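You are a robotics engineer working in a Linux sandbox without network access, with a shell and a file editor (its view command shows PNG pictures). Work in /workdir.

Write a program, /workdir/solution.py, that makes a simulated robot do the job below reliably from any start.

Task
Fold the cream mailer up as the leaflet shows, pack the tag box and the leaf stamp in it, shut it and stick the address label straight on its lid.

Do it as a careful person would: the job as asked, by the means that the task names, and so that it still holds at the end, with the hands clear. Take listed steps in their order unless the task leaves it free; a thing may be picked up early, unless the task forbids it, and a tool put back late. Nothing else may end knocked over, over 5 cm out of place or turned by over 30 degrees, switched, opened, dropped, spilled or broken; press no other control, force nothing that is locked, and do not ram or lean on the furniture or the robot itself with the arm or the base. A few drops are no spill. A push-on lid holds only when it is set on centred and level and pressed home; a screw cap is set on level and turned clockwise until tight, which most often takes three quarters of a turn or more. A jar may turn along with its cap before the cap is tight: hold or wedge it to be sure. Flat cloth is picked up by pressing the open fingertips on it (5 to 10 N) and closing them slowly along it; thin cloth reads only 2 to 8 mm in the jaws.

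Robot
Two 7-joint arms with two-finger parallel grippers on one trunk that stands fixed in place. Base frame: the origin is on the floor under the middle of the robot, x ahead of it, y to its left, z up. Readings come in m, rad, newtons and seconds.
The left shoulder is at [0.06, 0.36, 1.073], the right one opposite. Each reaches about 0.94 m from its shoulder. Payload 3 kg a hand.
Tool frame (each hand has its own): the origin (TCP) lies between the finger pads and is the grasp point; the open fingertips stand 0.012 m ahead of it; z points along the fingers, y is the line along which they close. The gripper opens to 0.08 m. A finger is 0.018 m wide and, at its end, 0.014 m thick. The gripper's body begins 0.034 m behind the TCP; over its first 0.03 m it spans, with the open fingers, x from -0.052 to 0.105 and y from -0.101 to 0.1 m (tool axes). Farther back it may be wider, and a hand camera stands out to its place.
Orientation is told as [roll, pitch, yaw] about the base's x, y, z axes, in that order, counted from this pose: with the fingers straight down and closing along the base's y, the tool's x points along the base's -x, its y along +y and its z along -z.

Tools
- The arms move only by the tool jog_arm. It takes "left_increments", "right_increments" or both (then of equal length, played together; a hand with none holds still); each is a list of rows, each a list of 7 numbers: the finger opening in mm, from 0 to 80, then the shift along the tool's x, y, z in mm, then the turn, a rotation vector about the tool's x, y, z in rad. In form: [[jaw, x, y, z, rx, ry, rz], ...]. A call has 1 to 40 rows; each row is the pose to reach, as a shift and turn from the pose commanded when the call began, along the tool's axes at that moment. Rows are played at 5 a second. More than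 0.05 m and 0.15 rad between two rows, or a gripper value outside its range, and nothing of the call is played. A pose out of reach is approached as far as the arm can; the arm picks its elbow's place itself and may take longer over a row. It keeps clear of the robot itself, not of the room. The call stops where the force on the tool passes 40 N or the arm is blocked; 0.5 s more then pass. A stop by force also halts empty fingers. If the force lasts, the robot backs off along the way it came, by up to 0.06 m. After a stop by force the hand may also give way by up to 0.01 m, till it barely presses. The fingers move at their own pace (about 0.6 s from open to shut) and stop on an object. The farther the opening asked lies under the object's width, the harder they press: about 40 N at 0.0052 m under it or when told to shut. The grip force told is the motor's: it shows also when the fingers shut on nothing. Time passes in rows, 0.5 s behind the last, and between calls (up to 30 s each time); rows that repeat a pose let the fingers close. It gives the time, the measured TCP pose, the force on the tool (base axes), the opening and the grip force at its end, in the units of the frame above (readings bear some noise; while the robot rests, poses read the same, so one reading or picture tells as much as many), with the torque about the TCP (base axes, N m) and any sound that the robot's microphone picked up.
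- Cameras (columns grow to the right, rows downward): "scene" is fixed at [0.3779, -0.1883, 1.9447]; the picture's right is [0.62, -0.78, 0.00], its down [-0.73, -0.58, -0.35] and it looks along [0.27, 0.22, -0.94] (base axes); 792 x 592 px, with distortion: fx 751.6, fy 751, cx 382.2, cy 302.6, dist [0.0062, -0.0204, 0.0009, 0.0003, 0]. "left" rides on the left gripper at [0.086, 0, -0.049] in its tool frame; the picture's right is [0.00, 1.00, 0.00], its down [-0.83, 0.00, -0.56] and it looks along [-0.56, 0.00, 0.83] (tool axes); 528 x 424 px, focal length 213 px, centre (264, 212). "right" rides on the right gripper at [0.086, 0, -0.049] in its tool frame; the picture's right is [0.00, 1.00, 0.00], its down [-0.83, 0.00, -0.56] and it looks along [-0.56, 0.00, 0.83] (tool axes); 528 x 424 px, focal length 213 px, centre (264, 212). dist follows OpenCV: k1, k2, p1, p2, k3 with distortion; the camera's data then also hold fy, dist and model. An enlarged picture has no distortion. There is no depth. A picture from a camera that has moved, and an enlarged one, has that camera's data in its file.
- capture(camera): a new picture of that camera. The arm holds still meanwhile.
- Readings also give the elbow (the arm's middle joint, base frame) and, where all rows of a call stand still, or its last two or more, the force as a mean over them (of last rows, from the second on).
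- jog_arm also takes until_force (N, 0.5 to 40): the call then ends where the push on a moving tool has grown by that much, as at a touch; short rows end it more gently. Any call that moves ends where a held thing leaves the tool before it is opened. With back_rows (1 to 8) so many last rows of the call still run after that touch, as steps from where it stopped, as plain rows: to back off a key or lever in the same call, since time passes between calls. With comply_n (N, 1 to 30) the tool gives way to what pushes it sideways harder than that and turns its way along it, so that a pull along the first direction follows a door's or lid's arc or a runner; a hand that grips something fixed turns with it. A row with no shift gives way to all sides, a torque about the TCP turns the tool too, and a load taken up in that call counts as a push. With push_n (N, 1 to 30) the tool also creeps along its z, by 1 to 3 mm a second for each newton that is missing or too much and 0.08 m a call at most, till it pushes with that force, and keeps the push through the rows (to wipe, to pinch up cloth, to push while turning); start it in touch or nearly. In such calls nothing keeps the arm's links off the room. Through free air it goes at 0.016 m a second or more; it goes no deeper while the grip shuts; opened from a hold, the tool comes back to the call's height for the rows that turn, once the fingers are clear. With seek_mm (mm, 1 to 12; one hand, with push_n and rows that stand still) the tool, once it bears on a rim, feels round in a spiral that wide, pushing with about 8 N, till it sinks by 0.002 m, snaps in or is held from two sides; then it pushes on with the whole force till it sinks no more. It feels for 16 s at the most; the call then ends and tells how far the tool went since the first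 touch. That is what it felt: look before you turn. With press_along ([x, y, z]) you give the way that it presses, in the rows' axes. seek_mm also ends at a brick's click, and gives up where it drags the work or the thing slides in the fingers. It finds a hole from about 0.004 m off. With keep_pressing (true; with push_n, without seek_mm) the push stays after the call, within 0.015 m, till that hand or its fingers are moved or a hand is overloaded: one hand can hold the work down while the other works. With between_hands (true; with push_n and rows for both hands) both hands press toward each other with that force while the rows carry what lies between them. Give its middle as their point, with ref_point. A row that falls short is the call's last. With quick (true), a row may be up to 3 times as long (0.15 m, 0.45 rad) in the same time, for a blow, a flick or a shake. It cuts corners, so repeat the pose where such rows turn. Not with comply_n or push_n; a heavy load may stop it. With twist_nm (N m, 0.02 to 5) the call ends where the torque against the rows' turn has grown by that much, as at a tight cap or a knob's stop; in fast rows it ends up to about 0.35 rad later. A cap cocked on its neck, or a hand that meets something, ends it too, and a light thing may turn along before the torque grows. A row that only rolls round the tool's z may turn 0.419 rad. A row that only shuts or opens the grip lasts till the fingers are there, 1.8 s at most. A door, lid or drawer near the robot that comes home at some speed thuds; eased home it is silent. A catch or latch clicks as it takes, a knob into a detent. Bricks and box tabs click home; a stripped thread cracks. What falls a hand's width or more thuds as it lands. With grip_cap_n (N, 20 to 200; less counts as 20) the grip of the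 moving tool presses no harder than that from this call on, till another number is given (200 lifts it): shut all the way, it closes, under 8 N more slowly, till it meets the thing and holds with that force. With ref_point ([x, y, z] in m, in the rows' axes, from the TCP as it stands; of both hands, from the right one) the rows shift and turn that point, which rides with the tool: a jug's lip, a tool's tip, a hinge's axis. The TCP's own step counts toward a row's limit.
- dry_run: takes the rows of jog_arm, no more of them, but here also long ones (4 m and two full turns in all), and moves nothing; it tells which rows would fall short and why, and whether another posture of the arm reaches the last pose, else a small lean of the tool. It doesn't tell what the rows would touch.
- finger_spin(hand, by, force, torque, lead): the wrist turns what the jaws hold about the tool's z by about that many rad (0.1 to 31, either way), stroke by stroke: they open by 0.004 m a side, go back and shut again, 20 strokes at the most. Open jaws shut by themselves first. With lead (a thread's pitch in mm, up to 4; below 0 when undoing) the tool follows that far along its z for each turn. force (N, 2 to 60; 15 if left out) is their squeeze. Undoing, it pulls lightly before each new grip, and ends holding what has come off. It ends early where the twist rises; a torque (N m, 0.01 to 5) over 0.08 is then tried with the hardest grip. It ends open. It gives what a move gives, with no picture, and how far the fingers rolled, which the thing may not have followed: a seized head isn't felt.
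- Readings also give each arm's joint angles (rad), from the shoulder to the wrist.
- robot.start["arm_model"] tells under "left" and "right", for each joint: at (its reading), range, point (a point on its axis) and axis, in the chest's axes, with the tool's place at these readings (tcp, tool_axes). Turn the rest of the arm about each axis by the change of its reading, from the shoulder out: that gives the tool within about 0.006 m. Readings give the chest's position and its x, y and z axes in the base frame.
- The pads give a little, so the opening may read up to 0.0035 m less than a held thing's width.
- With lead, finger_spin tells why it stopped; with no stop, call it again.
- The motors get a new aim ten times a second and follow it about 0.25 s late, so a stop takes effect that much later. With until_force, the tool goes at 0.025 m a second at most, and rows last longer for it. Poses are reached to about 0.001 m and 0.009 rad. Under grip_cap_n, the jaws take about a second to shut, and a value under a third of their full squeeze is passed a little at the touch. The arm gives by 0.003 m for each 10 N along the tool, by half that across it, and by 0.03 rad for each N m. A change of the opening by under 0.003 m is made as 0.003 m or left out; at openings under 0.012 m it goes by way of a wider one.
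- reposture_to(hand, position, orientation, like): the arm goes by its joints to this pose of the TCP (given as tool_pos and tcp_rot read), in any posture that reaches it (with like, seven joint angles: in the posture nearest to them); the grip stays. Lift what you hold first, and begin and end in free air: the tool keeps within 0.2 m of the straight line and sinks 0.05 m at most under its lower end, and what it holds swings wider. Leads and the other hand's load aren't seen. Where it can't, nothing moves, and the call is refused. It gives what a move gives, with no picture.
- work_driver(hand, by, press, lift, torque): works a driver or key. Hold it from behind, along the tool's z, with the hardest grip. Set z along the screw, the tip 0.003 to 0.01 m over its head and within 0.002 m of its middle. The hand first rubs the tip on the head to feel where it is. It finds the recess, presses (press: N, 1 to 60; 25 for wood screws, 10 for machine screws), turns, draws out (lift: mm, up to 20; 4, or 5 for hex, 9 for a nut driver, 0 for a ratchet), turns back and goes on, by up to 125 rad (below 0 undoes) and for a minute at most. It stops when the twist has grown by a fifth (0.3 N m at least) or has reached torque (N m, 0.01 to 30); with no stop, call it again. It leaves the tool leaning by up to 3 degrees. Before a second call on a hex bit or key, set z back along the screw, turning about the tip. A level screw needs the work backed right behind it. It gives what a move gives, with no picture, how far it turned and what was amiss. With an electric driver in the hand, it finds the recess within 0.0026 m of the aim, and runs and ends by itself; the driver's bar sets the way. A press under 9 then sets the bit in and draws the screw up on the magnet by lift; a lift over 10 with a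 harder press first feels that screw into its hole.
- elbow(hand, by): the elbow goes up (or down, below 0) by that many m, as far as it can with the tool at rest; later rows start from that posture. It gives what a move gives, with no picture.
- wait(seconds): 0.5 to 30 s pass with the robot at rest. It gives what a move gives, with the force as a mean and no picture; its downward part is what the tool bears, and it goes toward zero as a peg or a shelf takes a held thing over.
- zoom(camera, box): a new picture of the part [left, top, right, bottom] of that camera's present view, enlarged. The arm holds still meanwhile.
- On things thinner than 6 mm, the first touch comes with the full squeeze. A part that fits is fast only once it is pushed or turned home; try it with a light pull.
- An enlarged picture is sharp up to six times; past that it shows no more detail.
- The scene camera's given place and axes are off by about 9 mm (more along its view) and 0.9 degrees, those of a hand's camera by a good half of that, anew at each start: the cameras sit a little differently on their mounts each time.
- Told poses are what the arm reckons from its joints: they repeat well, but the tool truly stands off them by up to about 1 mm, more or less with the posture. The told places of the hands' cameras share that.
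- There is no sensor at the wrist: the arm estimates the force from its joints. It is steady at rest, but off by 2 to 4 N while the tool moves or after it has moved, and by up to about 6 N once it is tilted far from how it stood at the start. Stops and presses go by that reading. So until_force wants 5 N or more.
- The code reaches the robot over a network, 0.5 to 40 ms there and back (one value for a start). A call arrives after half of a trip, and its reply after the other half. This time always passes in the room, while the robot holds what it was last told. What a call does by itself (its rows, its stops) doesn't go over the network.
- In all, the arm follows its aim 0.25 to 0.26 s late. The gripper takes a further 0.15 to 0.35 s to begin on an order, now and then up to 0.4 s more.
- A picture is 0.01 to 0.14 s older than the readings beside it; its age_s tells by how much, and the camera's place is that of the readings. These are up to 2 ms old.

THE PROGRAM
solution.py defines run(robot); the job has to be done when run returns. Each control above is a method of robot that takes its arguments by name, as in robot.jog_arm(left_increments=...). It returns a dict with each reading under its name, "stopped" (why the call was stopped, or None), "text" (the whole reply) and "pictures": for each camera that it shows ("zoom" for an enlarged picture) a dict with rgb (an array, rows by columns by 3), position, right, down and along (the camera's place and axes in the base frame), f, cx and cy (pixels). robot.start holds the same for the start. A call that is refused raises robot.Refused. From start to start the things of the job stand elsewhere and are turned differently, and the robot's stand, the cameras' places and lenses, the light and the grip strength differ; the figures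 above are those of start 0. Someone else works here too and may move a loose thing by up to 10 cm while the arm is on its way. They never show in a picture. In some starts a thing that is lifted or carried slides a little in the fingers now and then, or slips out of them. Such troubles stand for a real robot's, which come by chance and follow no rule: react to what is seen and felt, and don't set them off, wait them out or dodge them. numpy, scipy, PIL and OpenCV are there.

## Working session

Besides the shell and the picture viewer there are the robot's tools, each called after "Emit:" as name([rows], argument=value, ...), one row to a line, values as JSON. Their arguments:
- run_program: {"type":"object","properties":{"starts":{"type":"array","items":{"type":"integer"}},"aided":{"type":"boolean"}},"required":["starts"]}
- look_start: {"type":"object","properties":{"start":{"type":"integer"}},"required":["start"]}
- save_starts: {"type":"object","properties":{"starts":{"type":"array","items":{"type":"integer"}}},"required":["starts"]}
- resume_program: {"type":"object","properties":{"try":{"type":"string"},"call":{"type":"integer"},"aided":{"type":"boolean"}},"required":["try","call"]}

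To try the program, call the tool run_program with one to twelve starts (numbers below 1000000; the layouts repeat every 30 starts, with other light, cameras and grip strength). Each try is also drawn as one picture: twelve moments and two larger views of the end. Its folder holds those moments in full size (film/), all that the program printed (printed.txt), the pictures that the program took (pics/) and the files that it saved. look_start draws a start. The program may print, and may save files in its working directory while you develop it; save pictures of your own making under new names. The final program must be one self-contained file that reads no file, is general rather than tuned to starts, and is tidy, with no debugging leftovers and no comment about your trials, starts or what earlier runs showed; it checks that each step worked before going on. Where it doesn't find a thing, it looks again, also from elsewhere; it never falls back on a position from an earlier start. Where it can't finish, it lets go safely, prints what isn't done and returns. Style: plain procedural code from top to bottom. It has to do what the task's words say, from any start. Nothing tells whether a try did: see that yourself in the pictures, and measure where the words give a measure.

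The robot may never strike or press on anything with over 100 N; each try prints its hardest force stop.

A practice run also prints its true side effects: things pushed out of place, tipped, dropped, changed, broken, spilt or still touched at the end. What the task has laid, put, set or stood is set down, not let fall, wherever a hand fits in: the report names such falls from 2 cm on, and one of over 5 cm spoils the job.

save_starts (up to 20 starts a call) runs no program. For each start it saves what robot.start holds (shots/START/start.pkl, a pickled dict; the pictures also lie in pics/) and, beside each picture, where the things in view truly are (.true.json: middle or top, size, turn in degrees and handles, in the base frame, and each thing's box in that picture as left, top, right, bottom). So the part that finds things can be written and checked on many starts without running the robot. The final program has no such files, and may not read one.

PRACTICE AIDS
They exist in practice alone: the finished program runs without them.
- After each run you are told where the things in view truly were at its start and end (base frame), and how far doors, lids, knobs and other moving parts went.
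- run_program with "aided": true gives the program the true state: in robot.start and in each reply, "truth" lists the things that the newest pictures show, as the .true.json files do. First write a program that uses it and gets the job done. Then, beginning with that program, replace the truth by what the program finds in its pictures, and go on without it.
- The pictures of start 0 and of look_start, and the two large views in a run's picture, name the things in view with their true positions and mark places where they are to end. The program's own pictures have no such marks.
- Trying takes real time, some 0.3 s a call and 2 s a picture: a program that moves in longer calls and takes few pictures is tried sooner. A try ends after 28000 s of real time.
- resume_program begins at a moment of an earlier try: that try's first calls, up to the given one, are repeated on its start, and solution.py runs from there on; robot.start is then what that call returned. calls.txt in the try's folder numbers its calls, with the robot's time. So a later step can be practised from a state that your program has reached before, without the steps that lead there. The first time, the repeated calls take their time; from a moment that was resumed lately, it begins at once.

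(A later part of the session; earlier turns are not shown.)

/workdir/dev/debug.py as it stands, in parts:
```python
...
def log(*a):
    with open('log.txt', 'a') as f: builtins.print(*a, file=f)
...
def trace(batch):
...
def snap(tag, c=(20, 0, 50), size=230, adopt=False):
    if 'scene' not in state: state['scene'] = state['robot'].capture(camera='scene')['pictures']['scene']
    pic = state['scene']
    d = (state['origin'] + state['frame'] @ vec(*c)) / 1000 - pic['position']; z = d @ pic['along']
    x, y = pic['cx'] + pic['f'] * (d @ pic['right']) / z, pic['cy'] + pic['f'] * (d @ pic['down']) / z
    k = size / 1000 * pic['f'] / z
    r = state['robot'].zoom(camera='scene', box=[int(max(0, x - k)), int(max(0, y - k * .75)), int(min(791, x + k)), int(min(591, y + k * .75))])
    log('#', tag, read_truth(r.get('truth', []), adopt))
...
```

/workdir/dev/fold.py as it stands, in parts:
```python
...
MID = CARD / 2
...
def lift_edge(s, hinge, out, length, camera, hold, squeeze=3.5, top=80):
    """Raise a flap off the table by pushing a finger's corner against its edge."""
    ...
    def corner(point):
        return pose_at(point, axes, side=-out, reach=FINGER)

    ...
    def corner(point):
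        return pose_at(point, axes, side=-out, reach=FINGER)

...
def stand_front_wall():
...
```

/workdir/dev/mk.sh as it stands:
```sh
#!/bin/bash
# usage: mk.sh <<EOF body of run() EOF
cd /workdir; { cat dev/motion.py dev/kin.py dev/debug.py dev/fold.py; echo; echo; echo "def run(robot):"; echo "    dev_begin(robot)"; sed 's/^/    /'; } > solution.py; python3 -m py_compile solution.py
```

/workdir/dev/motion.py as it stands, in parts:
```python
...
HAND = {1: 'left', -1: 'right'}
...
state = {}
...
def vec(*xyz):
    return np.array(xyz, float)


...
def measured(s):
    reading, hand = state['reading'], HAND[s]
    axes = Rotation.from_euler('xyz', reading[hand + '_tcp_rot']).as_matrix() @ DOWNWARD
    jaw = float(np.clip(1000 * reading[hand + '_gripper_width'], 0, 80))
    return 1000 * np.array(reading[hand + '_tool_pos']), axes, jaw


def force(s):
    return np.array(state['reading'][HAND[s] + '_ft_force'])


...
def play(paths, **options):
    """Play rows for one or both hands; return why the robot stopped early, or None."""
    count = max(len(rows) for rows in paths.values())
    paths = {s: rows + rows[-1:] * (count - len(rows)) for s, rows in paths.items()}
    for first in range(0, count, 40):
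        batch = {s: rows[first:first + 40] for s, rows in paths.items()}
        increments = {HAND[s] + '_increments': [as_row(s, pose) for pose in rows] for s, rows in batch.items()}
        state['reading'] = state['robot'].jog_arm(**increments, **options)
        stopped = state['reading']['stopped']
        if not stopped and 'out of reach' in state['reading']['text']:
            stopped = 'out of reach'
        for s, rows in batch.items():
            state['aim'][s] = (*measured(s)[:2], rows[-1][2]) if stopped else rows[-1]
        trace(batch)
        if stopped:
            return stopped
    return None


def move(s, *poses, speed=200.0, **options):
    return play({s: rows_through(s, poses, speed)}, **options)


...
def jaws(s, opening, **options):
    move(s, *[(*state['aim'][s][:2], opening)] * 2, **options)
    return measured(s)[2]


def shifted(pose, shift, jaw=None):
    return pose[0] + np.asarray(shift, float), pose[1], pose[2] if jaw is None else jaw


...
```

```bash
cd /workdir; cat dev/fold.py; cat dev/debug.py; cat dev/kin.py | head -60; cat dev/mont.py
```

```text
# ---------------------------------------------------------------- folding
MID = CARD / 2


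def pin(s, point, axes, jaw=60, height=150):
    """Press the blank onto the table with both fingertips."""
    lowest = 7 * abs(axes[2, 0]) + (FINGER + jaw / 2) * abs(axes[2, 1])
    target = pose_at(point + lowest * W, axes, jaw)
    travel({s: target}, height)
    move(s, shifted(target, 12 * W), shifted(target, 6 * W))
    move(s, shifted(target, -7.5 * W), speed=15)


def unpin(s):
    move(s, shifted(state['aim'][s], 15 * W), speed=60)


def lift_edge(s, hinge, out, length, camera, hold, squeeze=3.5, top=80):
    """Raise a flap off the table by pushing a finger's corner against its edge."""
    axes = hand_axes(camera)

    def corner(point):
        return pose_at(point, axes, side=-out, reach=FINGER)

    beside = hinge + (length + 7) * out - MID * W
    travel({s: corner(beside)})
    move(s, corner(beside + 12 * W), corner(beside + 4 * W), corner(beside + 3 * W))
    move(s, corner(beside - 1.5 * W), speed=5)
    floor = local(measured(s)[0])[2] - TIP
    floor = floor if floor > -1.3 else 0.0
    skim = (floor + 0.4) * W
    move(s, corner(beside + skim), corner(beside + skim - 11.5 * out), speed=12)
    slack = (local(measured(s)[0]) - hinge) @ out - FINGER - length
    log('   floor', round(floor, 2), 'slack', round(slack, 2))
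    start = hinge + slack * out + (floor - 0.2) * W
    move(s, *[corner(on_flap(start, out, W, angle, length - squeeze, 0.8)) for angle in (*range(0, 30, 4), *range(30, top + 1, 5))])
    snap('lifted')
    pause(hold)
    move(s, corner(on_flap(start, out, W, top - 4, length + 12)), corner(on_flap(start, out, W, 50, length + 35)), speed=100)


def fold_flat(s, hinge, out, length, camera, lean, angle, hold):
    """Push a raised flap right over and keep it there so that the crease sets."""
    axes = hand_axes(camera, out, lean)

    def corner(point):
        return pose_at(point, axes, side=-out, reach=FINGER)

    under = [hinge + length * (cos(a) * out + sin(a) * W) - 13 * W - 4 * out for a in range(35, 76, 10)]
    over = [on_flap(hinge, out, W, a, 42, MID) for a in np.linspace(85, angle, 9)]
    entry = hinge + (length + 6) * out + 14 * W
    move(s, corner(entry + 12 * out + 50 * W), corner(entry))
    move(s, *[corner(p) for p in [hinge + (length - 6) * out + 14 * W] + under + over], speed=50)
    snap('flat')
    pause(hold)
    back = [on_flap(hinge, out, W, a, r, MID) for a, r in ((130, 42), (110, 42), (90, 42), (70, 48), (70, 80))]
    move(s, *[corner(p) for p in back], speed=80)


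def crease_side(s):
    """Stand up the back ear and raise the inner wall on one side."""
    travel({s: pose_at(vec(84, s * 190, 0), hand_axes(-U)), -s: pose_at(vec(-10, -s * 120, 0), hand_axes(-s * V, -s * V, 25))})
    pin(-s, vec(-10, -s * 40, CARD), hand_axes(-s * V, -s * V, 25))
    ear = vec(84, s * 90, MID)
    lift_edge(s, ear, s * V, 56, -U, 2.0)
    snap('ear lifted')
    fold_flat(s, ear, s * V, 56, -U, 20, 152, 10.0)
    snap('ear set')
    lift_edge(s, vec(0, s * 159, MID), s * V, 58, -U, 6.0)
    snap('inner lifted')
    unpin(-s)
    move_both({k: [raised(state['aim'][k], 150)] for k in HAND})


def stand_front_wall():
    travel({1: pose_at(vec(-140, 100, 0), hand_axes(V))})
    pin(-1, vec(25, -35, CARD), hand_axes(-V, -V, 25))
    lift_edge(1, vec(-59, 30, MID), -U, 59, V, 3.0, squeeze=4.5, top=70)
    snap('front lifted')
    unpin(-1)
    pin(-1, vec(85, -20, CARD), hand_axes(-V, -V, 15), 80, 40)
    fold_flat(1, vec(-59, 50, MID), -U, 59, V, 0, 148, 14.0)
    snap('front set')
    unpin(-1)
    move_both({k: [raised(state['aim'][k], 150)] for k in HAND})


def grip_front_wall(s):
    """Hold the front wall upright near one end."""
    grip = pose_at(vec(-59, s * 62, 36), hand_axes(s * V, s * V, 15), 40)
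    travel({s: grip})
    move(s, grip)
    return jaws(s, 0)


def let_go(s, opening=30, back=50):
    jaws(s, opening)
    move(s, shifted(state['aim'][s], -back * state['aim'][s][1][:, 2]))


def fold_front_ear(s):
    """Sweep a front ear round until it nearly lies on the front wall, and let the crease set."""
    axes = hand_axes(s * V, s * V, 10)
    hinge = vec(-59, s * 90, 33)

    def sweep(angle, radius):
        corner = on_flap(hinge, s * V, U, angle, radius, MID) + 8.5 * s * V
        return pose_at(corner, axes, side=U if angle <= 90 else -U, reach=FINGER)

    start = shifted(sweep(0, 32), state['frame'] @ (-14 * U))
    path = [sweep(a, 32 + a / 5) for a in range(0, 91, 10)] + [sweep(a, 24 + (a - 90) / 4.5) for a in (*range(100, 150, 10), 152)]
    travel({s: start})
    move(s, start)
    move(s, *path, speed=60)
    snap('ear flat')
    pause(10)
    move(s, *path[:6:-1], raised(path[7], 150), speed=100)


# ---------------------------------------------------------------- development only
import builtins
np.set_printoptions(precision=1, suppress=True, linewidth=200)
def log(*a):
    with open('log.txt', 'a') as f: builtins.print(*a, file=f)
HAND_BOXES = [((-14, 14), (-101, 101), (-50, -34)), ((-24, 24), (-101, 101), (-70, -50)), ((-31, 31), (-101, 101), (-100, -70)), ((-52, -30), (-16, 16), (-85, -45)), ((76, 107), (-15, 15), (-76, -44)), ((20, 80), (-8, 8), (-80, -60)), ((-45, 45), (-45, 45), (-200, -100)), ((-9, 9), (-25, 25), (-34, 12))]
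_g = np.linspace(0, 1, 7); _G = np.array(np.meshgrid(_g, _g, _g)).reshape(3, -1).T
HAND_PTS = np.vstack([np.array(b)[:, 0] + _G * np.diff(np.array(b))[:, 0] for b in HAND_BOXES])
def hand_gap(a, b):
    best = 1e9
    for p, q in ((a, b), (b, a)):
        X = (HAND_PTS @ p[1].T + p[0] - q[0]) @ q[1]
        for bx in HAND_BOXES:
            bx = np.array(bx, float); d = np.maximum(bx[:, 0] - X, X - bx[:, 1])
            best = min(best, np.where((d > 0).any(1), np.linalg.norm(np.maximum(d, 0), axis=1), d.max(1)).min())
    return best
def arm_text():
    pts = {}; out = ''
    for s in HAND:
        q = state['reading'][HAND[s] + '_joint angles']; p, A = arm_points(s, q)
        along = unit(p[4] - p[0]); outward = s * unit(np.cross(W, along)); el = p[3] - p[0]
        out += f" sw{np.degrees(np.arctan2(el @ outward, el @ (s * np.cross(along, outward)))):.0f}/{q[4]:.1f},{q[5]:.1f},{q[6]:.1f}"
        k = np.linspace(0, 1, 15)[:, None]; pts[s] = np.vstack([a + k * (b - a) for a, b in ((p[2], p[3]), (p[3], p[4]), (p[4], p[6] - 107 * A[:, 2]), (p[6] - 107 * A[:, 2], p[6]))])
    d = np.linalg.norm(pts[1][:, None] - pts[-1][None], axis=2); i, j = np.unravel_index(d.argmin(), d.shape)
    return out + f" arms{d.min():.0f}({i / 15:.1f},{j / 15:.1f})"
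def trace(batch):
    r = state['reading']; state['calls'] = state.get('calls', 0) + 1
    n = len(next(iter(batch.values())))
    gap = min(hand_gap(*[batch[s][k] if s in batch else state['aim'][s] for s in HAND]) for k in range(n - 1, -1, -3))
    out = f"  t{r['time_s']:.0f}"
    for s in batch:
        m = measured(s); e = state['frame'].T @ (m[0] - batch[s][-1][0]); ea = np.degrees(Rotation.from_matrix(m[1].T @ batch[s][-1][1]).magnitude())
        out += f" {HAND[s][0].upper()}{np.round(local(m[0])).astype(int)}" + (f" e{e}" if np.abs(e).max() > 1.2 else '') + (f" ea{ea:.1f}" if ea > 1.2 else '') + (f" F{np.round(state['frame'].T @ force(s)).astype(int)}" if np.linalg.norm(force(s)) > 4 else '') + (f" j{m[2]:.1f}" if m[2] > .3 else '')
    if state.get('arm_log'): out += arm_text()
    extra = [l for l in r['text'].split('\n') if not l.startswith(('time_s', 'left_', 'right_', 'chest', 'left joints', 'right joints', 'stops so far'))]
    log(out + (f" GAP{gap:.0f}" if gap < 15 else ''), *extra)
    if 'out of reach' in r['text'] and state.get('strict', True): snap('short'); raise SystemExit
SHORT = {'front wall': 'F', 'back wall': 'B', 'lid': 'lid', 'tuck': 'tuck', 'front ear': 'fe', 'back ear': 'be', 'outer wall': 'o', 'wall top': 't', 'inner wall': 'i', 'lid wing': 'wg'}
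def read_truth(truth, adopt=True):
    t = {x['name']: x for x in truth}; state.setdefault('true', {}).update(t)
    ang = {}
    for n, x in t.items():
        if 'now' in x and n.startswith('cream mailer '):
            n = n[13:]; p = ''
            if n.startswith(('left ', 'right ')): p = n[0].upper(); n = n.split(' ', 1)[1]
            ang[p + SHORT.get(n, n)] = x['now']
    state.setdefault('true_angles', {}).update(ang)
    head = ''
    if 'cream mailer' in t:
        m = t['cream mailer']; a = m['yaw'] + 90
        for k1, k2, off in (('cream mailer left outer wall', 'cream mailer right outer wall', -90),):
            if k1 in t and k2 in t:
                d = np.array(t[k1]['pivot']) - t[k2]['pivot']; a = np.degrees(np.arctan2(d[1], d[0])) + off
        o = vec(m['centre'][0] * 1000, m['centre'][1] * 1000, 740)
        if 'origin' in state: head = f"d{local(o)[:2]} dyaw {a - np.degrees(np.arctan2(state['frame'][1, 0], state['frame'][0, 0])):.1f} z{m['centre'][2] * 1000 - 741:.0f} tilt {m['tilt']}"
        if adopt: state['origin'] = o; state['frame'] = turn(W, a)
    return head + ' ' + ' '.join(f"{k}={v:.0f}" for k, v in sorted(ang.items()) if abs(v) > 1.5)
def snap(tag, c=(20, 0, 50), size=230, adopt=False):
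    if 'scene' not in state: state['scene'] = state['robot'].capture(camera='scene')['pictures']['scene']
    pic = state['scene']
    d = (state['origin'] + state['frame'] @ vec(*c)) / 1000 - pic['position']; z = d @ pic['along']
    x, y = pic['cx'] + pic['f'] * (d @ pic['right']) / z, pic['cy'] + pic['f'] * (d @ pic['down']) / z
    k = size / 1000 * pic['f'] / z
    r = state['robot'].zoom(camera='scene', box=[int(max(0, x - k)), int(max(0, y - k * .75)), int(min(791, x + k)), int(min(591, y + k * .75))])
    log('#', tag, read_truth(r.get('truth', []), adopt))
def eye(s, tag):
    r = state['robot'].capture(camera=HAND[s]); log('#', tag, read_truth(r.get('truth', []), False))
def dev_begin(robot):
    if 'arm_model' not in robot.start: robot.start = dict(robot.wait(seconds=0.5), arm_model=ARM_MODEL)
    begin(robot)
    for s in HAND:
        if robot.start[HAND[s] + '_grasp_force'] > 15: state['aim'][s] = (*state['aim'][s][:2], 0.0)
    r = robot.capture(camera='scene'); state['scene'] = r['pictures']['scene']; read_truth(r['truth'])
    if 'origin' not in state: read_truth(robot.capture(camera='left')['truth'])
    snap('begin', adopt=True)
ARM_MODEL = {'left': {'at': [0.4496, -0.03543, 0.09582, 2.1759, 0.00332, 1.00007, 0.54419], 'range': [[-2.86234, 2.86234], [-1.72788, 1.72788], [-2.86234, 2.86234], [0.10472, 3.03687], [-2.86234, 2.86234], [-0.57596, 3.12414], [-3.64774, 2.07694]], 'point': [[0.06, 0.36, 0.0], [0.06, 0.36, 0.0], [0.0499, 0.3649, 0.3158], [0.1204, 0.3221, 0.3187], [0.4351, 0.1317, 0.181], [0.4351, 0.1317, 0.181], [0.5105, 0.0862, 0.0741]], 'axis': [[0.0, 0.0, -1.0], [0.4346, 0.9006, 0.0], [0.0319, -0.0154, -0.9994], [0.5187, 0.8549, 0.0034], [-0.7208, 0.4352, 0.5395], [0.5172, 0.8559, 0.0005], [-0.001, 0.0, 1.0]], 'slides': [False, False, False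, False, False, False, False], 'tcp': [0.5106, 0.0862, -0.0259], 'tool_axes': [[-1.0, -0.0006, -0.001], [-0.0006, 1.0, 0.0], [0.001, 0.0, -1.0]]}, 'right': {'at': [0.07365, -0.07871, 0.08378, 2.21081, 0.00698, 1.00863, 0.15237], 'range': [[-2.86234, 2.86234], [-1.72788, 1.72788], [-2.86234, 2.86234], [0.10472, 3.03687], [-2.86234, 2.86234], [-0.57596, 3.12414], [-3.64774, 2.07694]], 'point': [[0.06, -0.36, 0.0], [0.06, -0.36, 0.0], [0.0352, -0.3618, 0.315], [0.1165, -0.3489, 0.3215], [0.481, -0.292, 0.1868], [0.481, -0.292, 0.1868], [0.568, -0.2786, 0.0798]], 'axis': [[0.0, 0.0, 1.0], [-0.0736, 0.9973, 0.0], [-0.0784, -0.0058, 0.9969], [-0.1566, 0.9876, -0.0066], [0.8365, 0.1291, -0.5326], [-0.1529, 0.9882, -0.0006], [0.0006, -0.0005, -1.0]], 'slides': [False, False, False, False, False, False, False], 'tcp': [0.5681, -0.2787, -0.0202], 'tool_axes': [[-1.0, -0.0012, -0.0006], [-0.0012, 1.0, -0.0005], [0.0006, -0.0005, -1.0]]}}


# ---------------------------------------------------------------- arm postures

def arm_points(s, joints):
    """Points on the seven joint axes, then the TCP and the tool's axes, for given joint angles."""
    model = state['arms'][HAND[s]]
    spin, shift, points = np.eye(3), np.zeros(3), []
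    for angle, rest, point, axis in zip(joints, model['at'], model['point'], model['axis']):
        point = 1000 * np.array(point)
        points.append(spin @ point + shift)
        step = Rotation.from_rotvec(unit(axis) * (angle - rest)).as_matrix()
        spin, shift = spin @ step, spin @ (point - step @ point) + shift
    points.append(spin @ (1000 * np.array(model['tcp'])) + shift)
    origin, chest = state['chest']
    return np.array(points) @ chest.T + origin, chest @ spin @ np.array(model['tool_axes']).T


def posture_for(s, pose, swivel=10.0):
    """Joint angles that reach a pose with the elbow up and swung outward by about `swivel` degrees."""
    limits = np.array(state['arms'][HAND[s]]['range'])

    def misfit(joints):
        points, axes = arm_points(s, joints)
        along = unit(points[4] - points[0])
        outward = s * unit(np.cross(W, along))
        elbow = points[3] - points[0]
        swung = np.degrees(np.arctan2(elbow @ outward, elbow @ (s * np.cross(along, outward))))
        twist = Rotation.from_matrix(axes.T @ pose[1]).as_rotvec()
        return np.r_[points[7] - pose[0], 300 * twist, 0.1 * (swung - swivel), 0.3 * joints[[0, 2, 4]]]

    fits = [least_squares(misfit, [0.2, 0.4, 0.0, 2.0, 0.0, 0.7, roll], bounds=(limits[:, 0] + 0.1, limits[:, 1] - 0.1), max_nfev=40) for roll in (0.0, -2.0)]
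    return min(fits, key=lambda fit: fit.cost).x
import sys,glob
from PIL import Image, ImageDraw
# usage: mont.py rundir cols width [numbers...]  -> v/a.png
run=sorted(glob.glob(f'/workdir/runs/{int(sys.argv[1]):03d}_*'))[0]; cols=int(sys.argv[2]); w=int(sys.argv[3])
fs=[f for f in sorted(glob.glob(run+'/pics/*.png')) if not f.split('/')[-1].startswith('000')]
a=sys.argv[4:]
if a and ':' in a[0]: fs=eval('fs['+a[0]+']')
elif a: fs=[f for f in fs if str(int(f.split('/')[-1].split('_')[0])) in a]
h=int(w*0.76); rows=(len(fs)+cols-1)//cols
W=Image.new('RGB',(w*cols,h*rows))
for i,f in enumerate(fs):
    im=Image.open(f).convert('RGB'); im.thumbnail((w,h),Image.LANCZOS) if im.width>w or im.height>h else None
    ImageDraw.Draw(im).text((3,3),f.split('/')[-1][:-4],fill=(255,0,0)); W.paste(im,((i%cols)*w,(i//cols)*h))
W.save('/workdir/v/a.png'); print(len(fs),W.size)
```

```bash
cd /workdir; ls runs | tail -12; cat runs/026_start2/log.txt | cut -c1-260 | tail -40; ls shots/2; ls shots/2/pics
```

```text
015_start11
016_start11
017_start11
018_start11
019_start2
020_start2
021_start2
022_start2
023_start2
024_start2
025_start2
026_start2
# begin d[0. 0.] dyaw 0.0 z0 tilt 0 Lbe=91 Li=39 Rbe=90 Ri=41
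  t126 L[-139  100  149] sw-6/0.2,0.5,-1.3 sw-1/0.0,0.6,0.5 arms359(3.9,3.9)
  t130 R[ 24 -41 149] j60.5 sw-6/0.2,0.5,-1.3 sw13/0.3,0.4,-1.1 arms245(3.9,3.9)
  t131 R[ 24 -41  22] e[-1.4 -0.5 -0.4] j60.5 sw-6/0.2,0.5,-1.3 sw19/0.2,0.2,-1.2 arms275(3.9,2.2)
  t133 R[ 24 -40  18] e[-0.9 -0.3  8.7] F[-4 -2 21] j60.5 sw-6/0.2,0.5,-1.3 sw19/0.2,0.2,-1.2 arms275(3.9,2.2)
  t134 L[-139   29  150] sw-5/0.2,0.5,-1.1 sw19/0.2,0.2,-1.2 arms212(3.9,1.9)
  t136 L[-138   30   15] sw2/-0.6,0.1,-0.6 sw19/0.2,0.2,-1.2 arms198(3.9,3.9)
  t137 L[-138   30   13] e[ 1.1 -0.4  2.8] j9.9 sw2/-0.6,0.1,-0.6 sw19/0.2,0.2,-1.2 arms197(3.9,3.9) stopped in row 5 (left hand): the force on the tool passed its limit at 40 N (the readings are from after the stop); the commanded pose is now the measured one
  t139 L[-128   30   13] sw3/-0.6,0.1,-0.6 sw19/0.2,0.2,-1.2 arms190(3.9,3.9)
   floor 1.3 slack -3.54
  t143 L[-89  30  64] sw5/-0.4,0.3,-0.8 sw19/0.2,0.2,-1.2 arms169(3.9,3.9)
# lifted d[8. 0.] dyaw -0.6 z0 tilt 0 Lbe=90 Rbe=90 Ri=41
  t148 L[-130   30   86] sw3/-0.2,0.3,-0.9 sw19/0.2,0.2,-1.2 arms201(3.9,1.9)
# front lifted d[8. 0.] dyaw -0.6 z0 tilt 0 Lbe=90 Rbe=90 Ri=41
  t148 R[ 25 -40  32] e[ 0.  -0.3  8.1] j60.5 sw3/-0.2,0.3,-0.9 sw19/0.2,0.2,-1.2 arms202(3.9,3.9)
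  t150 R[ 84 -23  48] e[-0.8 -0.3  8.2] j80.0 sw3/-0.2,0.3,-0.9 sw10/0.1,0.5,-1.0 arms208(3.5,1.9)
  t151 R[ 84 -23  30] e[-0.6 -0.1  8.2] j80.0 sw3/-0.2,0.3,-0.9 sw10/0.1,0.5,-1.0 arms208(3.7,1.9)
  t152 R[ 84 -23  17] e[-0.6 -0.   8.6] j80.0 sw3/-0.2,0.3,-0.9 sw10/0.1,0.5,-1.0 arms207(3.7,1.9)
  t154 L[-138   50   27] sw3/-0.6,0.1,-0.6 sw10/0.1,0.5,-1.0 arms227(3.3,1.9)
  t158 L[-39  50  36] sw7/-0.5,0.3,-0.8 sw10/0.1,0.5,-1.0 arms160(3.9,3.9) GAP11
# flat d[9. 0.] dyaw -0.6 z0 tilt 0 Lbe=90 Li=39 Rbe=90
  t175 L[-102   51   87] sw4/-0.2,0.3,-1.0 sw10/0.1,0.5,-1.0 arms206(3.8,1.9)
# front set d[10.   1.1] dyaw -0.3 z0 tilt 0 Lbe=90 Rbe=90
  t176 R[ 84 -24  32] e[-0.6 -0.5  8.9] j80.0 sw4/-0.2,0.3,-1.0 sw10/0.1,0.5,-1.0 arms207(3.7,1.9)
  t177 L[-101   50  149] R[ 84 -23 158] e[-1.1 -0.2  8. ] F[1 4 1] j80.0 sw-4/0.2,0.5,-1.2 sw9/0.1,0.7,-1.0 arms208(3.1,1.9)
# F d[10.   1.1] dyaw -0.3 z0 tilt 0 Lbe=90 Li=39 Rbe=90
pics
start.pkl
000_left.json
000_left.png
000_left.true.json
000_right.json
000_right.png
000_right.true.json
000_scene.json
000_scene.png
000_scene.true.json
```

View /workdir/start0/pics/000_scene.png

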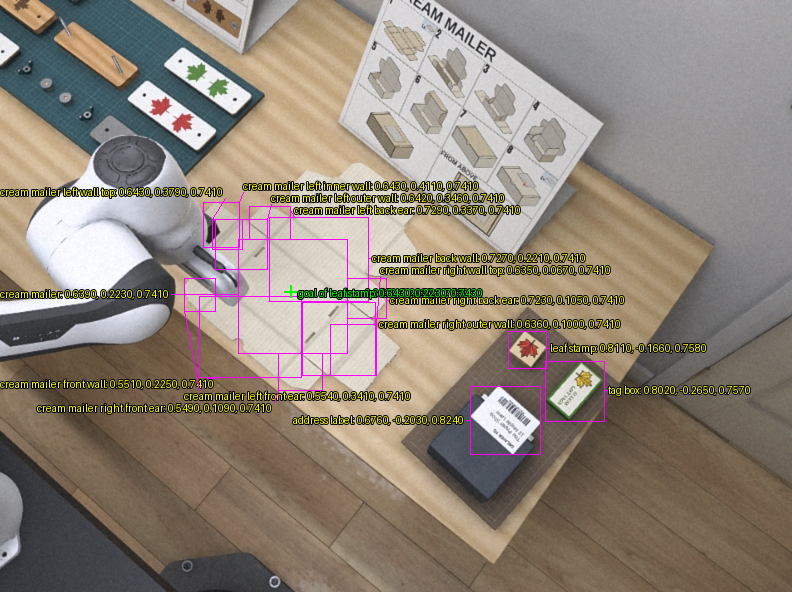

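```bash
cd /workdir; python3 - <<'E'
import re
p='dev/motion.py'; t=open(p).read()
old=t[t.index("        for s, rows in batch.items():\n            state['aim'][s] = (*measured"):t.index("    return None\n\n\ndef move(")]
new='''        for s, rows in batch.items():
            state['aim'][s] = rows[-1]
        trace(batch)
        if stopped:
            recover(batch)
            return stopped
'''
t=t.replace(old,new)
t=t.replace('''def move(s, *poses''','''def recover(moved):
    """After a stop the robot aims at where its hands are; a hand that was holding the work presses again."""
    wanted = state['aim']
    state['aim'] = {s: (*measured(s)[:2], wanted[s][2]) for s in HAND}
    for s in HAND:
        if s not in moved and np.linalg.norm(wanted[s][0] - state['aim'][s][0]) > 3 and not state.get('recovering'):
            state['recovering'] = True
            move(s, wanted[s], speed=15)
            state['recovering'] = False


def move(s, *poses''',1)
open(p,'w').write(t)
p='dev/fold.py'; t=open(p).read()
t=t.replace('''    move(s, corner(beside + 12 * W), corner(beside + 4 * W), corner(beside + 3 * W))
    move(s, corner(beside - 1.5 * W), speed=5)
''','''    move(s, corner(beside + 12 * W), corner(beside + 4 * W), corner(beside + 2.5 * W))
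    if move(s, corner(beside - 1.2 * W), speed=2.5):
        jaws(s, 0)
''')
open(p,'w').write(t)
E
dev/mk.sh <<'E'
stand_front_wall()
snap('F')
E
```

```text
(no output)
```

Emit:
resume_program(try="024_start2", call=64, aided=true)

```text
start 2: the program ran to its end; ended at 180 s after 29 calls; force stops 2, the hardest at 40 N; side effects: none; picture: runs/027_start2/film.png
truly, at the start (base frame, m): cream mailer middle [0.508, 0.133, 0.741], turned -90.0 degrees; tag box middle [0.445, -0.241, 0.757], turned 5.0 degrees; cream mailer inside top [0.512, 0.133, 0.743], turned -90.0 degrees; leaf stamp middle [0.454, -0.341, 0.758], turned -81.0 degrees; address label middle [0.58, -0.279, 0.824], turned -85.0 degrees; label feeder middle [0.63, -0.275, 0.786], turned -85.0 degrees; brown project board middle [0.544, -0.283, 0.744], turned -85.0 degrees; cream mailer right outer wall middle [0.508, 0.01, 0.741], turned to -0.0 degrees (shut 90.0, open 0.0); cream mailer back wall middle [0.597, 0.132, 0.741], turned to -0.0 degrees (shut 90.0, open 0.0); cream mailer front wall middle [0.42, 0.133, 0.741], turned to 0.0 degrees (shut 90.0, open 0.0); cream mailer right wall top middle [0.508, -0.023, 0.741], turned to 0.0 degrees (shut 90.0, open 0.0); cream mailer right back ear middle [0.595, 0.016, 0.741], turned to 0.0 degrees (shut 90.0, open 0.0); cream mailer right front ear middle [0.421, 0.017, 0.741], turned to -0.0 degrees (shut 90.0, open 0.0); cream mailer right inner wall middle [0.508, -0.055, 0.741], turned to 0.0 degrees (shut 90.0, open 0.0); cream mailer left outer wall middle [0.509, 0.256, 0.741], turned to -0.0 degrees (shut 90.0, open 0.0); cream mailer lid middle [0.684, 0.132, 0.741], turned to -0.0 degrees (shut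 90.0, open 0.0)
truly, at the end (base frame, m): cream mailer middle [0.517, 0.135, 0.742], turned -91.0 degrees; tag box middle [0.445, -0.241, 0.757], turned 5.0 degrees; cream mailer inside top [0.521, 0.135, 0.743], turned -91.0 degrees; leaf stamp middle [0.454, -0.341, 0.758], turned -81.0 degrees; address label middle [0.58, -0.279, 0.824], turned -85.0 degrees; cream mailer right back ear middle [0.603, 0.044, 0.768], turned to 89.9 degrees (shut 90.0, open 0.0); cream mailer back wall middle [0.605, 0.134, 0.742], turned to -0.0 degrees (shut 90.0, open 0.0); cream mailer front wall middle [0.429, 0.136, 0.742], turned to 0.5 degrees (shut 90.0, open 0.0); cream mailer left front ear middle [0.431, 0.252, 0.742], turned to 0.0 degrees (shut 90.0, open 0.0); cream mailer left back ear middle [0.605, 0.223, 0.768], turned to 90.5 degrees (shut 90.0, open 0.0); cream mailer lid middle [0.692, 0.132, 0.741], turned to 0.0 degrees (shut 90.0, open 0.0); cream mailer right outer wall middle [0.515, 0.012, 0.742], turned to 0.0 degrees (shut 90.0, open 0.0); cream mailer right lid wing middle [0.692, 0.029, 0.742], turned to 0.0 degrees (shut 90.0, open 0.0); cream mailer left outer wall middle [0.519, 0.258, 0.742], turned to 0.0 degrees (shut 90.0, open 0.0); cream mailer right wall top middle [0.514, -0.021, 0.742], turned to 1.1 degrees (shut 90.0, open 0.0); cream mailer left wall top middle [0.519, 0.291, 0.742], turned to 1.4 degrees (shut 90.0, open 0.0)
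truly, parts that move: cream mailer right outer wall turns from 90 (shut) to 0 (open) degrees: -0 at the start, -0 to -0 on the way, 0 at the end; cream mailer back wall turns from 90 (shut) to 0 (open) degrees: -0 at the start, -0 to -0 on the way, -0 at the end; cream mailer front wall turns from 90 (shut) to 0 (open) degrees: 0 at the start, 0 to 0.6 on the way, 0.5 at the end; cream mailer right wall top turns from 90 (shut) to 0 (open) degrees: 0 at the start, 0 to 1.1 on the way, 1.1 at the end; cream mailer right back ear turns from 90 (shut) to 0 (open) degrees: 0 at the start, 0 to 90 on the way, 89.9 at the end; cream mailer right front ear turns from 90 (shut) to 0 (open) degrees: -0 at the start, -0 to -0 on the way, 0 at the end; cream mailer right inner wall turns from 90 (shut) to 0 (open) degrees: 0 at the start, 0 to 41.2 on the way, 41 at the end; cream mailer left outer wall turns from 90 (shut) to 0 (open) degrees: -0 at the start, -0 to -0 on the way, 0 at the end
```

```bash
cd /workdir; cat runs/027*/log.txt | cut -c1-220; python3 dev/mont.py 27 3 500
```

```text
# begin d[0. 0.] dyaw 0.0 z0 tilt 0 Lbe=91 Li=39 Rbe=90 Ri=41
  t126 L[-139  100  149]
  t130 R[ 24 -41 149] e[-1.3 -0.5 -1. ] j60.5
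  t131 R[ 24 -41  22] j60.5
  t133 R[ 25 -41  18] e[-0.5 -0.9  8.5] F[-4 -3 21] j60.5
  t134 L[-139   29  150]
  t136 L[-139   29   14]
  t138 L[-138   29   13] e[ 0.5 -0.8  1.8] F[-1  0  8]
  t140 L[-129   29   13] e[-1.6 -0.7 -0.1] stopped in row 6 (right hand): the force on the tool passed its limit at 40 N (the readings are from after the stop); the commanded pose is now the measured one
  t142 R[ 28 -39  18] e[2.9 0.7 8.8] j60.5 stopped in row 4 (right hand): the force on the tool passed its limit at 40 N (the readings are from after the stop); the commanded pose is now the measured one
   floor 0.6 slack -2.84
  t145 L[-90  30  65]
# lifted d[6. 1.] dyaw -0.6 z0 tilt 0 Lbe=90 Rbe=90 Ri=41
  t150 L[-131   30   85]
# front lifted d[6. 2.] dyaw -0.6 z0 tilt 0 Lbe=90 Rbe=90 Ri=41
  t151 R[ 28 -39  33] j60.5
  t153 R[ 84 -23  40] j80.0
  t154 R[ 84 -23  22] j80.0
  t155 R[ 85 -23  17] e[-0.1 -0.1  8.1] F[-2 -2 17] j80.0
  t156 L[-139   50   27]
  t161 L[-39  50  37] GAP11
# flat d[7. 2.] dyaw -0.3 z0 tilt 0 Lbe=90 Li=39 Rbe=90
  t177 L[-102   50   87] e[-0.7  0.3 -1.4]
# front set d[7. 2.] dyaw -0.3 z0 tilt 0 Lbe=90 Rbe=90
  t178 R[ 84 -23  23] j80.0
  t180 L[-101   50  150] R[ 84 -24 150] j80.0
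# F d[7. 2.] dyaw -0.6 z1 tilt 0 Lbe=90 Rbe=90
8 (1500, 1140)
```

```bash
cd /workdir; python3 - <<'E'
p='dev/debug.py'; t=open(p).read()
t=t.replace("    if state.get('arm_log')","    for s in HAND:\n        if s not in batch and np.linalg.norm(force(s)) > 5: out += f\" ({HAND[s][0]}F{np.round(state['frame'].T @ force(s)).astype(int)})\"\n    if state.get('arm_log')")
t=t.replace("log(out + (f\" GAP{gap:.0f}\" if gap < 15 else ''), *extra)","log(out + (f\" GAP{gap:.0f}\" if gap < 15 else ''), *[x.replace(' (the readings are from after the stop); the commanded pose is now the measured one', '').replace('the force on the tool passed its limit at', 'force') for x in extra])")
open(p,'w').write(t)
p='dev/fold.py'; t=open(p).read()
t=t.replace("move(s, shifted(target, -7.5 * W), speed=15)","move(s, shifted(target, -6 * W), speed=15)")
t=t.replace("move(s, corner(beside + skim), corner(beside + skim - 11.5 * out), speed=12)","move(s, corner(beside + skim), corner(beside + skim - 4 * out), speed=12)\n    for d in (6, 7, 8, 9, 10): move(s, corner(beside + skim - d * out), speed=6)")
t=t.replace("lift_edge(1, vec(-59, 30, MID), -U, 59, V, 3.0, squeeze=4.5, top=70)","lift_edge(1, vec(-59, 30, MID), -U, 59, V, 3.0, squeeze=3.0, top=70)")
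open(p,'w').write(t)
E
dev/mk.sh <<'E'
stand_front_wall()
snap('F')
E
```

```text
(no output)
```

Emit:
resume_program(try="024_start2", call=64, aided=true)

```text
start 2: the program ran to its end; ended at 181 s after 33 calls; force stops 0; side effects: none; picture: runs/028_start2/film.png
truly, at the start (base frame, m): cream mailer middle [0.508, 0.133, 0.741], turned -90.0 degrees; tag box middle [0.445, -0.241, 0.757], turned 5.0 degrees; cream mailer inside top [0.512, 0.133, 0.743], turned -90.0 degrees; leaf stamp middle [0.454, -0.341, 0.758], turned -81.0 degrees; address label middle [0.58, -0.279, 0.824], turned -85.0 degrees; label feeder middle [0.63, -0.275, 0.786], turned -85.0 degrees; brown project board middle [0.544, -0.283, 0.744], turned -85.0 degrees; cream mailer right outer wall middle [0.508, 0.01, 0.741], turned to -0.0 degrees (shut 90.0, open 0.0); cream mailer back wall middle [0.597, 0.132, 0.741], turned to -0.0 degrees (shut 90.0, open 0.0); cream mailer front wall middle [0.42, 0.133, 0.741], turned to 0.0 degrees (shut 90.0, open 0.0); cream mailer right wall top middle [0.508, -0.023, 0.741], turned to 0.0 degrees (shut 90.0, open 0.0); cream mailer right back ear middle [0.595, 0.016, 0.741], turned to 0.0 degrees (shut 90.0, open 0.0); cream mailer right front ear middle [0.421, 0.017, 0.741], turned to -0.0 degrees (shut 90.0, open 0.0); cream mailer right inner wall middle [0.508, -0.055, 0.741], turned to 0.0 degrees (shut 90.0, open 0.0); cream mailer left outer wall middle [0.509, 0.256, 0.741], turned to -0.0 degrees (shut 90.0, open 0.0); cream mailer lid middle [0.684, 0.132, 0.741], turned to -0.0 degrees (shut 90.0, open 0.0)
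truly, at the end (base frame, m): cream mailer middle [0.513, 0.134, 0.742], turned -91.0 degrees; tag box middle [0.445, -0.241, 0.757], turned 5.0 degrees; cream mailer inside top [0.517, 0.134, 0.743], turned -91.0 degrees; leaf stamp middle [0.454, -0.341, 0.758], turned -81.0 degrees; address label middle [0.58, -0.279, 0.824], turned -85.0 degrees; cream mailer right back ear middle [0.599, 0.043, 0.768], turned to 89.9 degrees (shut 90.0, open 0.0); cream mailer back wall middle [0.602, 0.133, 0.742], turned to -0.0 degrees (shut 90.0, open 0.0); cream mailer front wall middle [0.425, 0.135, 0.742], turned to 0.0 degrees (shut 90.0, open 0.0); cream mailer left front ear middle [0.428, 0.251, 0.742], turned to 0.0 degrees (shut 90.0, open 0.0); cream mailer left back ear middle [0.602, 0.222, 0.768], turned to 90.5 degrees (shut 90.0, open 0.0); cream mailer lid middle [0.689, 0.131, 0.741], turned to 0.0 degrees (shut 90.0, open 0.0); cream mailer right lid wing middle [0.688, 0.028, 0.742], turned to 0.1 degrees (shut 90.0, open 0.0); cream mailer right outer wall middle [0.512, 0.011, 0.742], turned to 0.0 degrees (shut 90.0, open 0.0); cream mailer left outer wall middle [0.515, 0.257, 0.742], turned to 0.0 degrees (shut 90.0, open 0.0); cream mailer left wall top middle [0.515, 0.29, 0.742], turned to 1.4 degrees (shut 90.0, open 0.0); cream mailer left inner wall middle [0.516, 0.315, 0.761], turned to 38.9 degrees (shut 90.0, open 0.0)
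truly, parts that move: cream mailer right outer wall turns from 90 (shut) to 0 (open) degrees: -0 at the start, -0 to -0 on the way, 0 at the end; cream mailer back wall turns from 90 (shut) to 0 (open) degrees: -0 at the start, -0 to -0 on the way, -0 at the end; cream mailer front wall turns from 90 (shut) to 0 (open) degrees: 0 at the start, 0 to 0 on the way, 0 at the end; cream mailer right wall top turns from 90 (shut) to 0 (open) degrees: 0 at the start, 0 to 1.1 on the way, 1.1 at the end; cream mailer right back ear turns from 90 (shut) to 0 (open) degrees: 0 at the start, 0 to 90 on the way, 89.9 at the end; cream mailer right front ear turns from 90 (shut) to 0 (open) degrees: -0 at the start, -0 to -0 on the way, 0 at the end; cream mailer right inner wall turns from 90 (shut) to 0 (open) degrees: 0 at the start, 0 to 41.2 on the way, 41.1 at the end; cream mailer left outer wall turns from 90 (shut) to 0 (open) degrees: -0 at the start, -0 to 0.1 on the way, 0 at the end
```

```bash
cd /workdir; cat runs/028*/log.txt | cut -c1-220; python3 dev/mont.py 28 3 500
```

```text
# begin d[0. 0.] dyaw 0.0 z0 tilt 0 Lbe=91 Li=39 Rbe=90 Ri=41
  t126 L[-139  100  149]
  t130 R[ 24 -41 149] j60.5
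  t131 R[ 24 -41  22] e[-1.4 -0.5 -0.4] j60.5
  t133 R[ 24 -40  18] e[-0.7 -0.2  7.2] F[-1  0 18] j60.5
  t134 L[-139   30  150] (rF[-1  1 18])
  t136 L[-138   29   14] (rF[-1  0 19])
  t138 L[-139   29   12] e[ 0.2 -0.6  1.7] F[0 1 7] (rF[-1  0 18])
  t139 L[-134   29   12] (rF[-1  0 18])
  t140 L[-132   29   13] (rF[-1  0 19])
  t140 L[-131   29   13] e[ 0.8 -1.2  0.1] (rF[ 0  0 18])
  t141 L[-131   29   12] (rF[-1  0 18])
  t142 L[-130   29   12] (rF[ 0  0 18])
  t143 L[-130   29   12] F[-5  1  1] (rF[ 0  0 18])
   floor 0.5 slack -2.04
  t147 L[-90  30  66] (rF[ 1 -1 18])
# lifted d[3. 0.] dyaw -0.3 z0 tilt 0 Lbe=91 Rbe=90 Ri=41
  t151 L[-131   30   85] (rF[ 3 -1 17])
# front lifted d[3. 0.] dyaw -0.7 z0 tilt 0 Lbe=90 Rbe=90 Ri=41
  t152 R[ 24 -40  25] j60.5
  t154 R[ 83 -23  40] e[-1.7  0.1 -0.2] j80.0
  t155 R[ 83 -23  21] e[-1.6 -0.  -0.9] j80.0
  t156 R[ 84 -23  17] e[-1.3  0.3  6.8] F[-2 -2 16] j80.0
  t157 L[-138   49   26] (rF[-1  0 16])
  t162 L[-38  49  37] (rF[-1 -1 16]) GAP11
# flat d[3. 1.] dyaw -0.6 z0 tilt 0 Lbe=90 Li=39 Rbe=90
  t178 L[-101   50   88] (rF[ 0  0 15])
# front set d[4. 1.] dyaw -0.6 z0 tilt 0 Lbe=90 Rbe=90
  t179 R[ 84 -23  25] e[-1.4  0.3 -0.5] j80.0
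  t180 L[-101   50  150] R[ 84 -24 150] e[-1.5 -0.7 -0.1] j80.0
# F d[3. 1.] dyaw -0.6 z1 tilt 0 Lbe=90 Li=39 Rbe=90
8 (1500, 1140)
```

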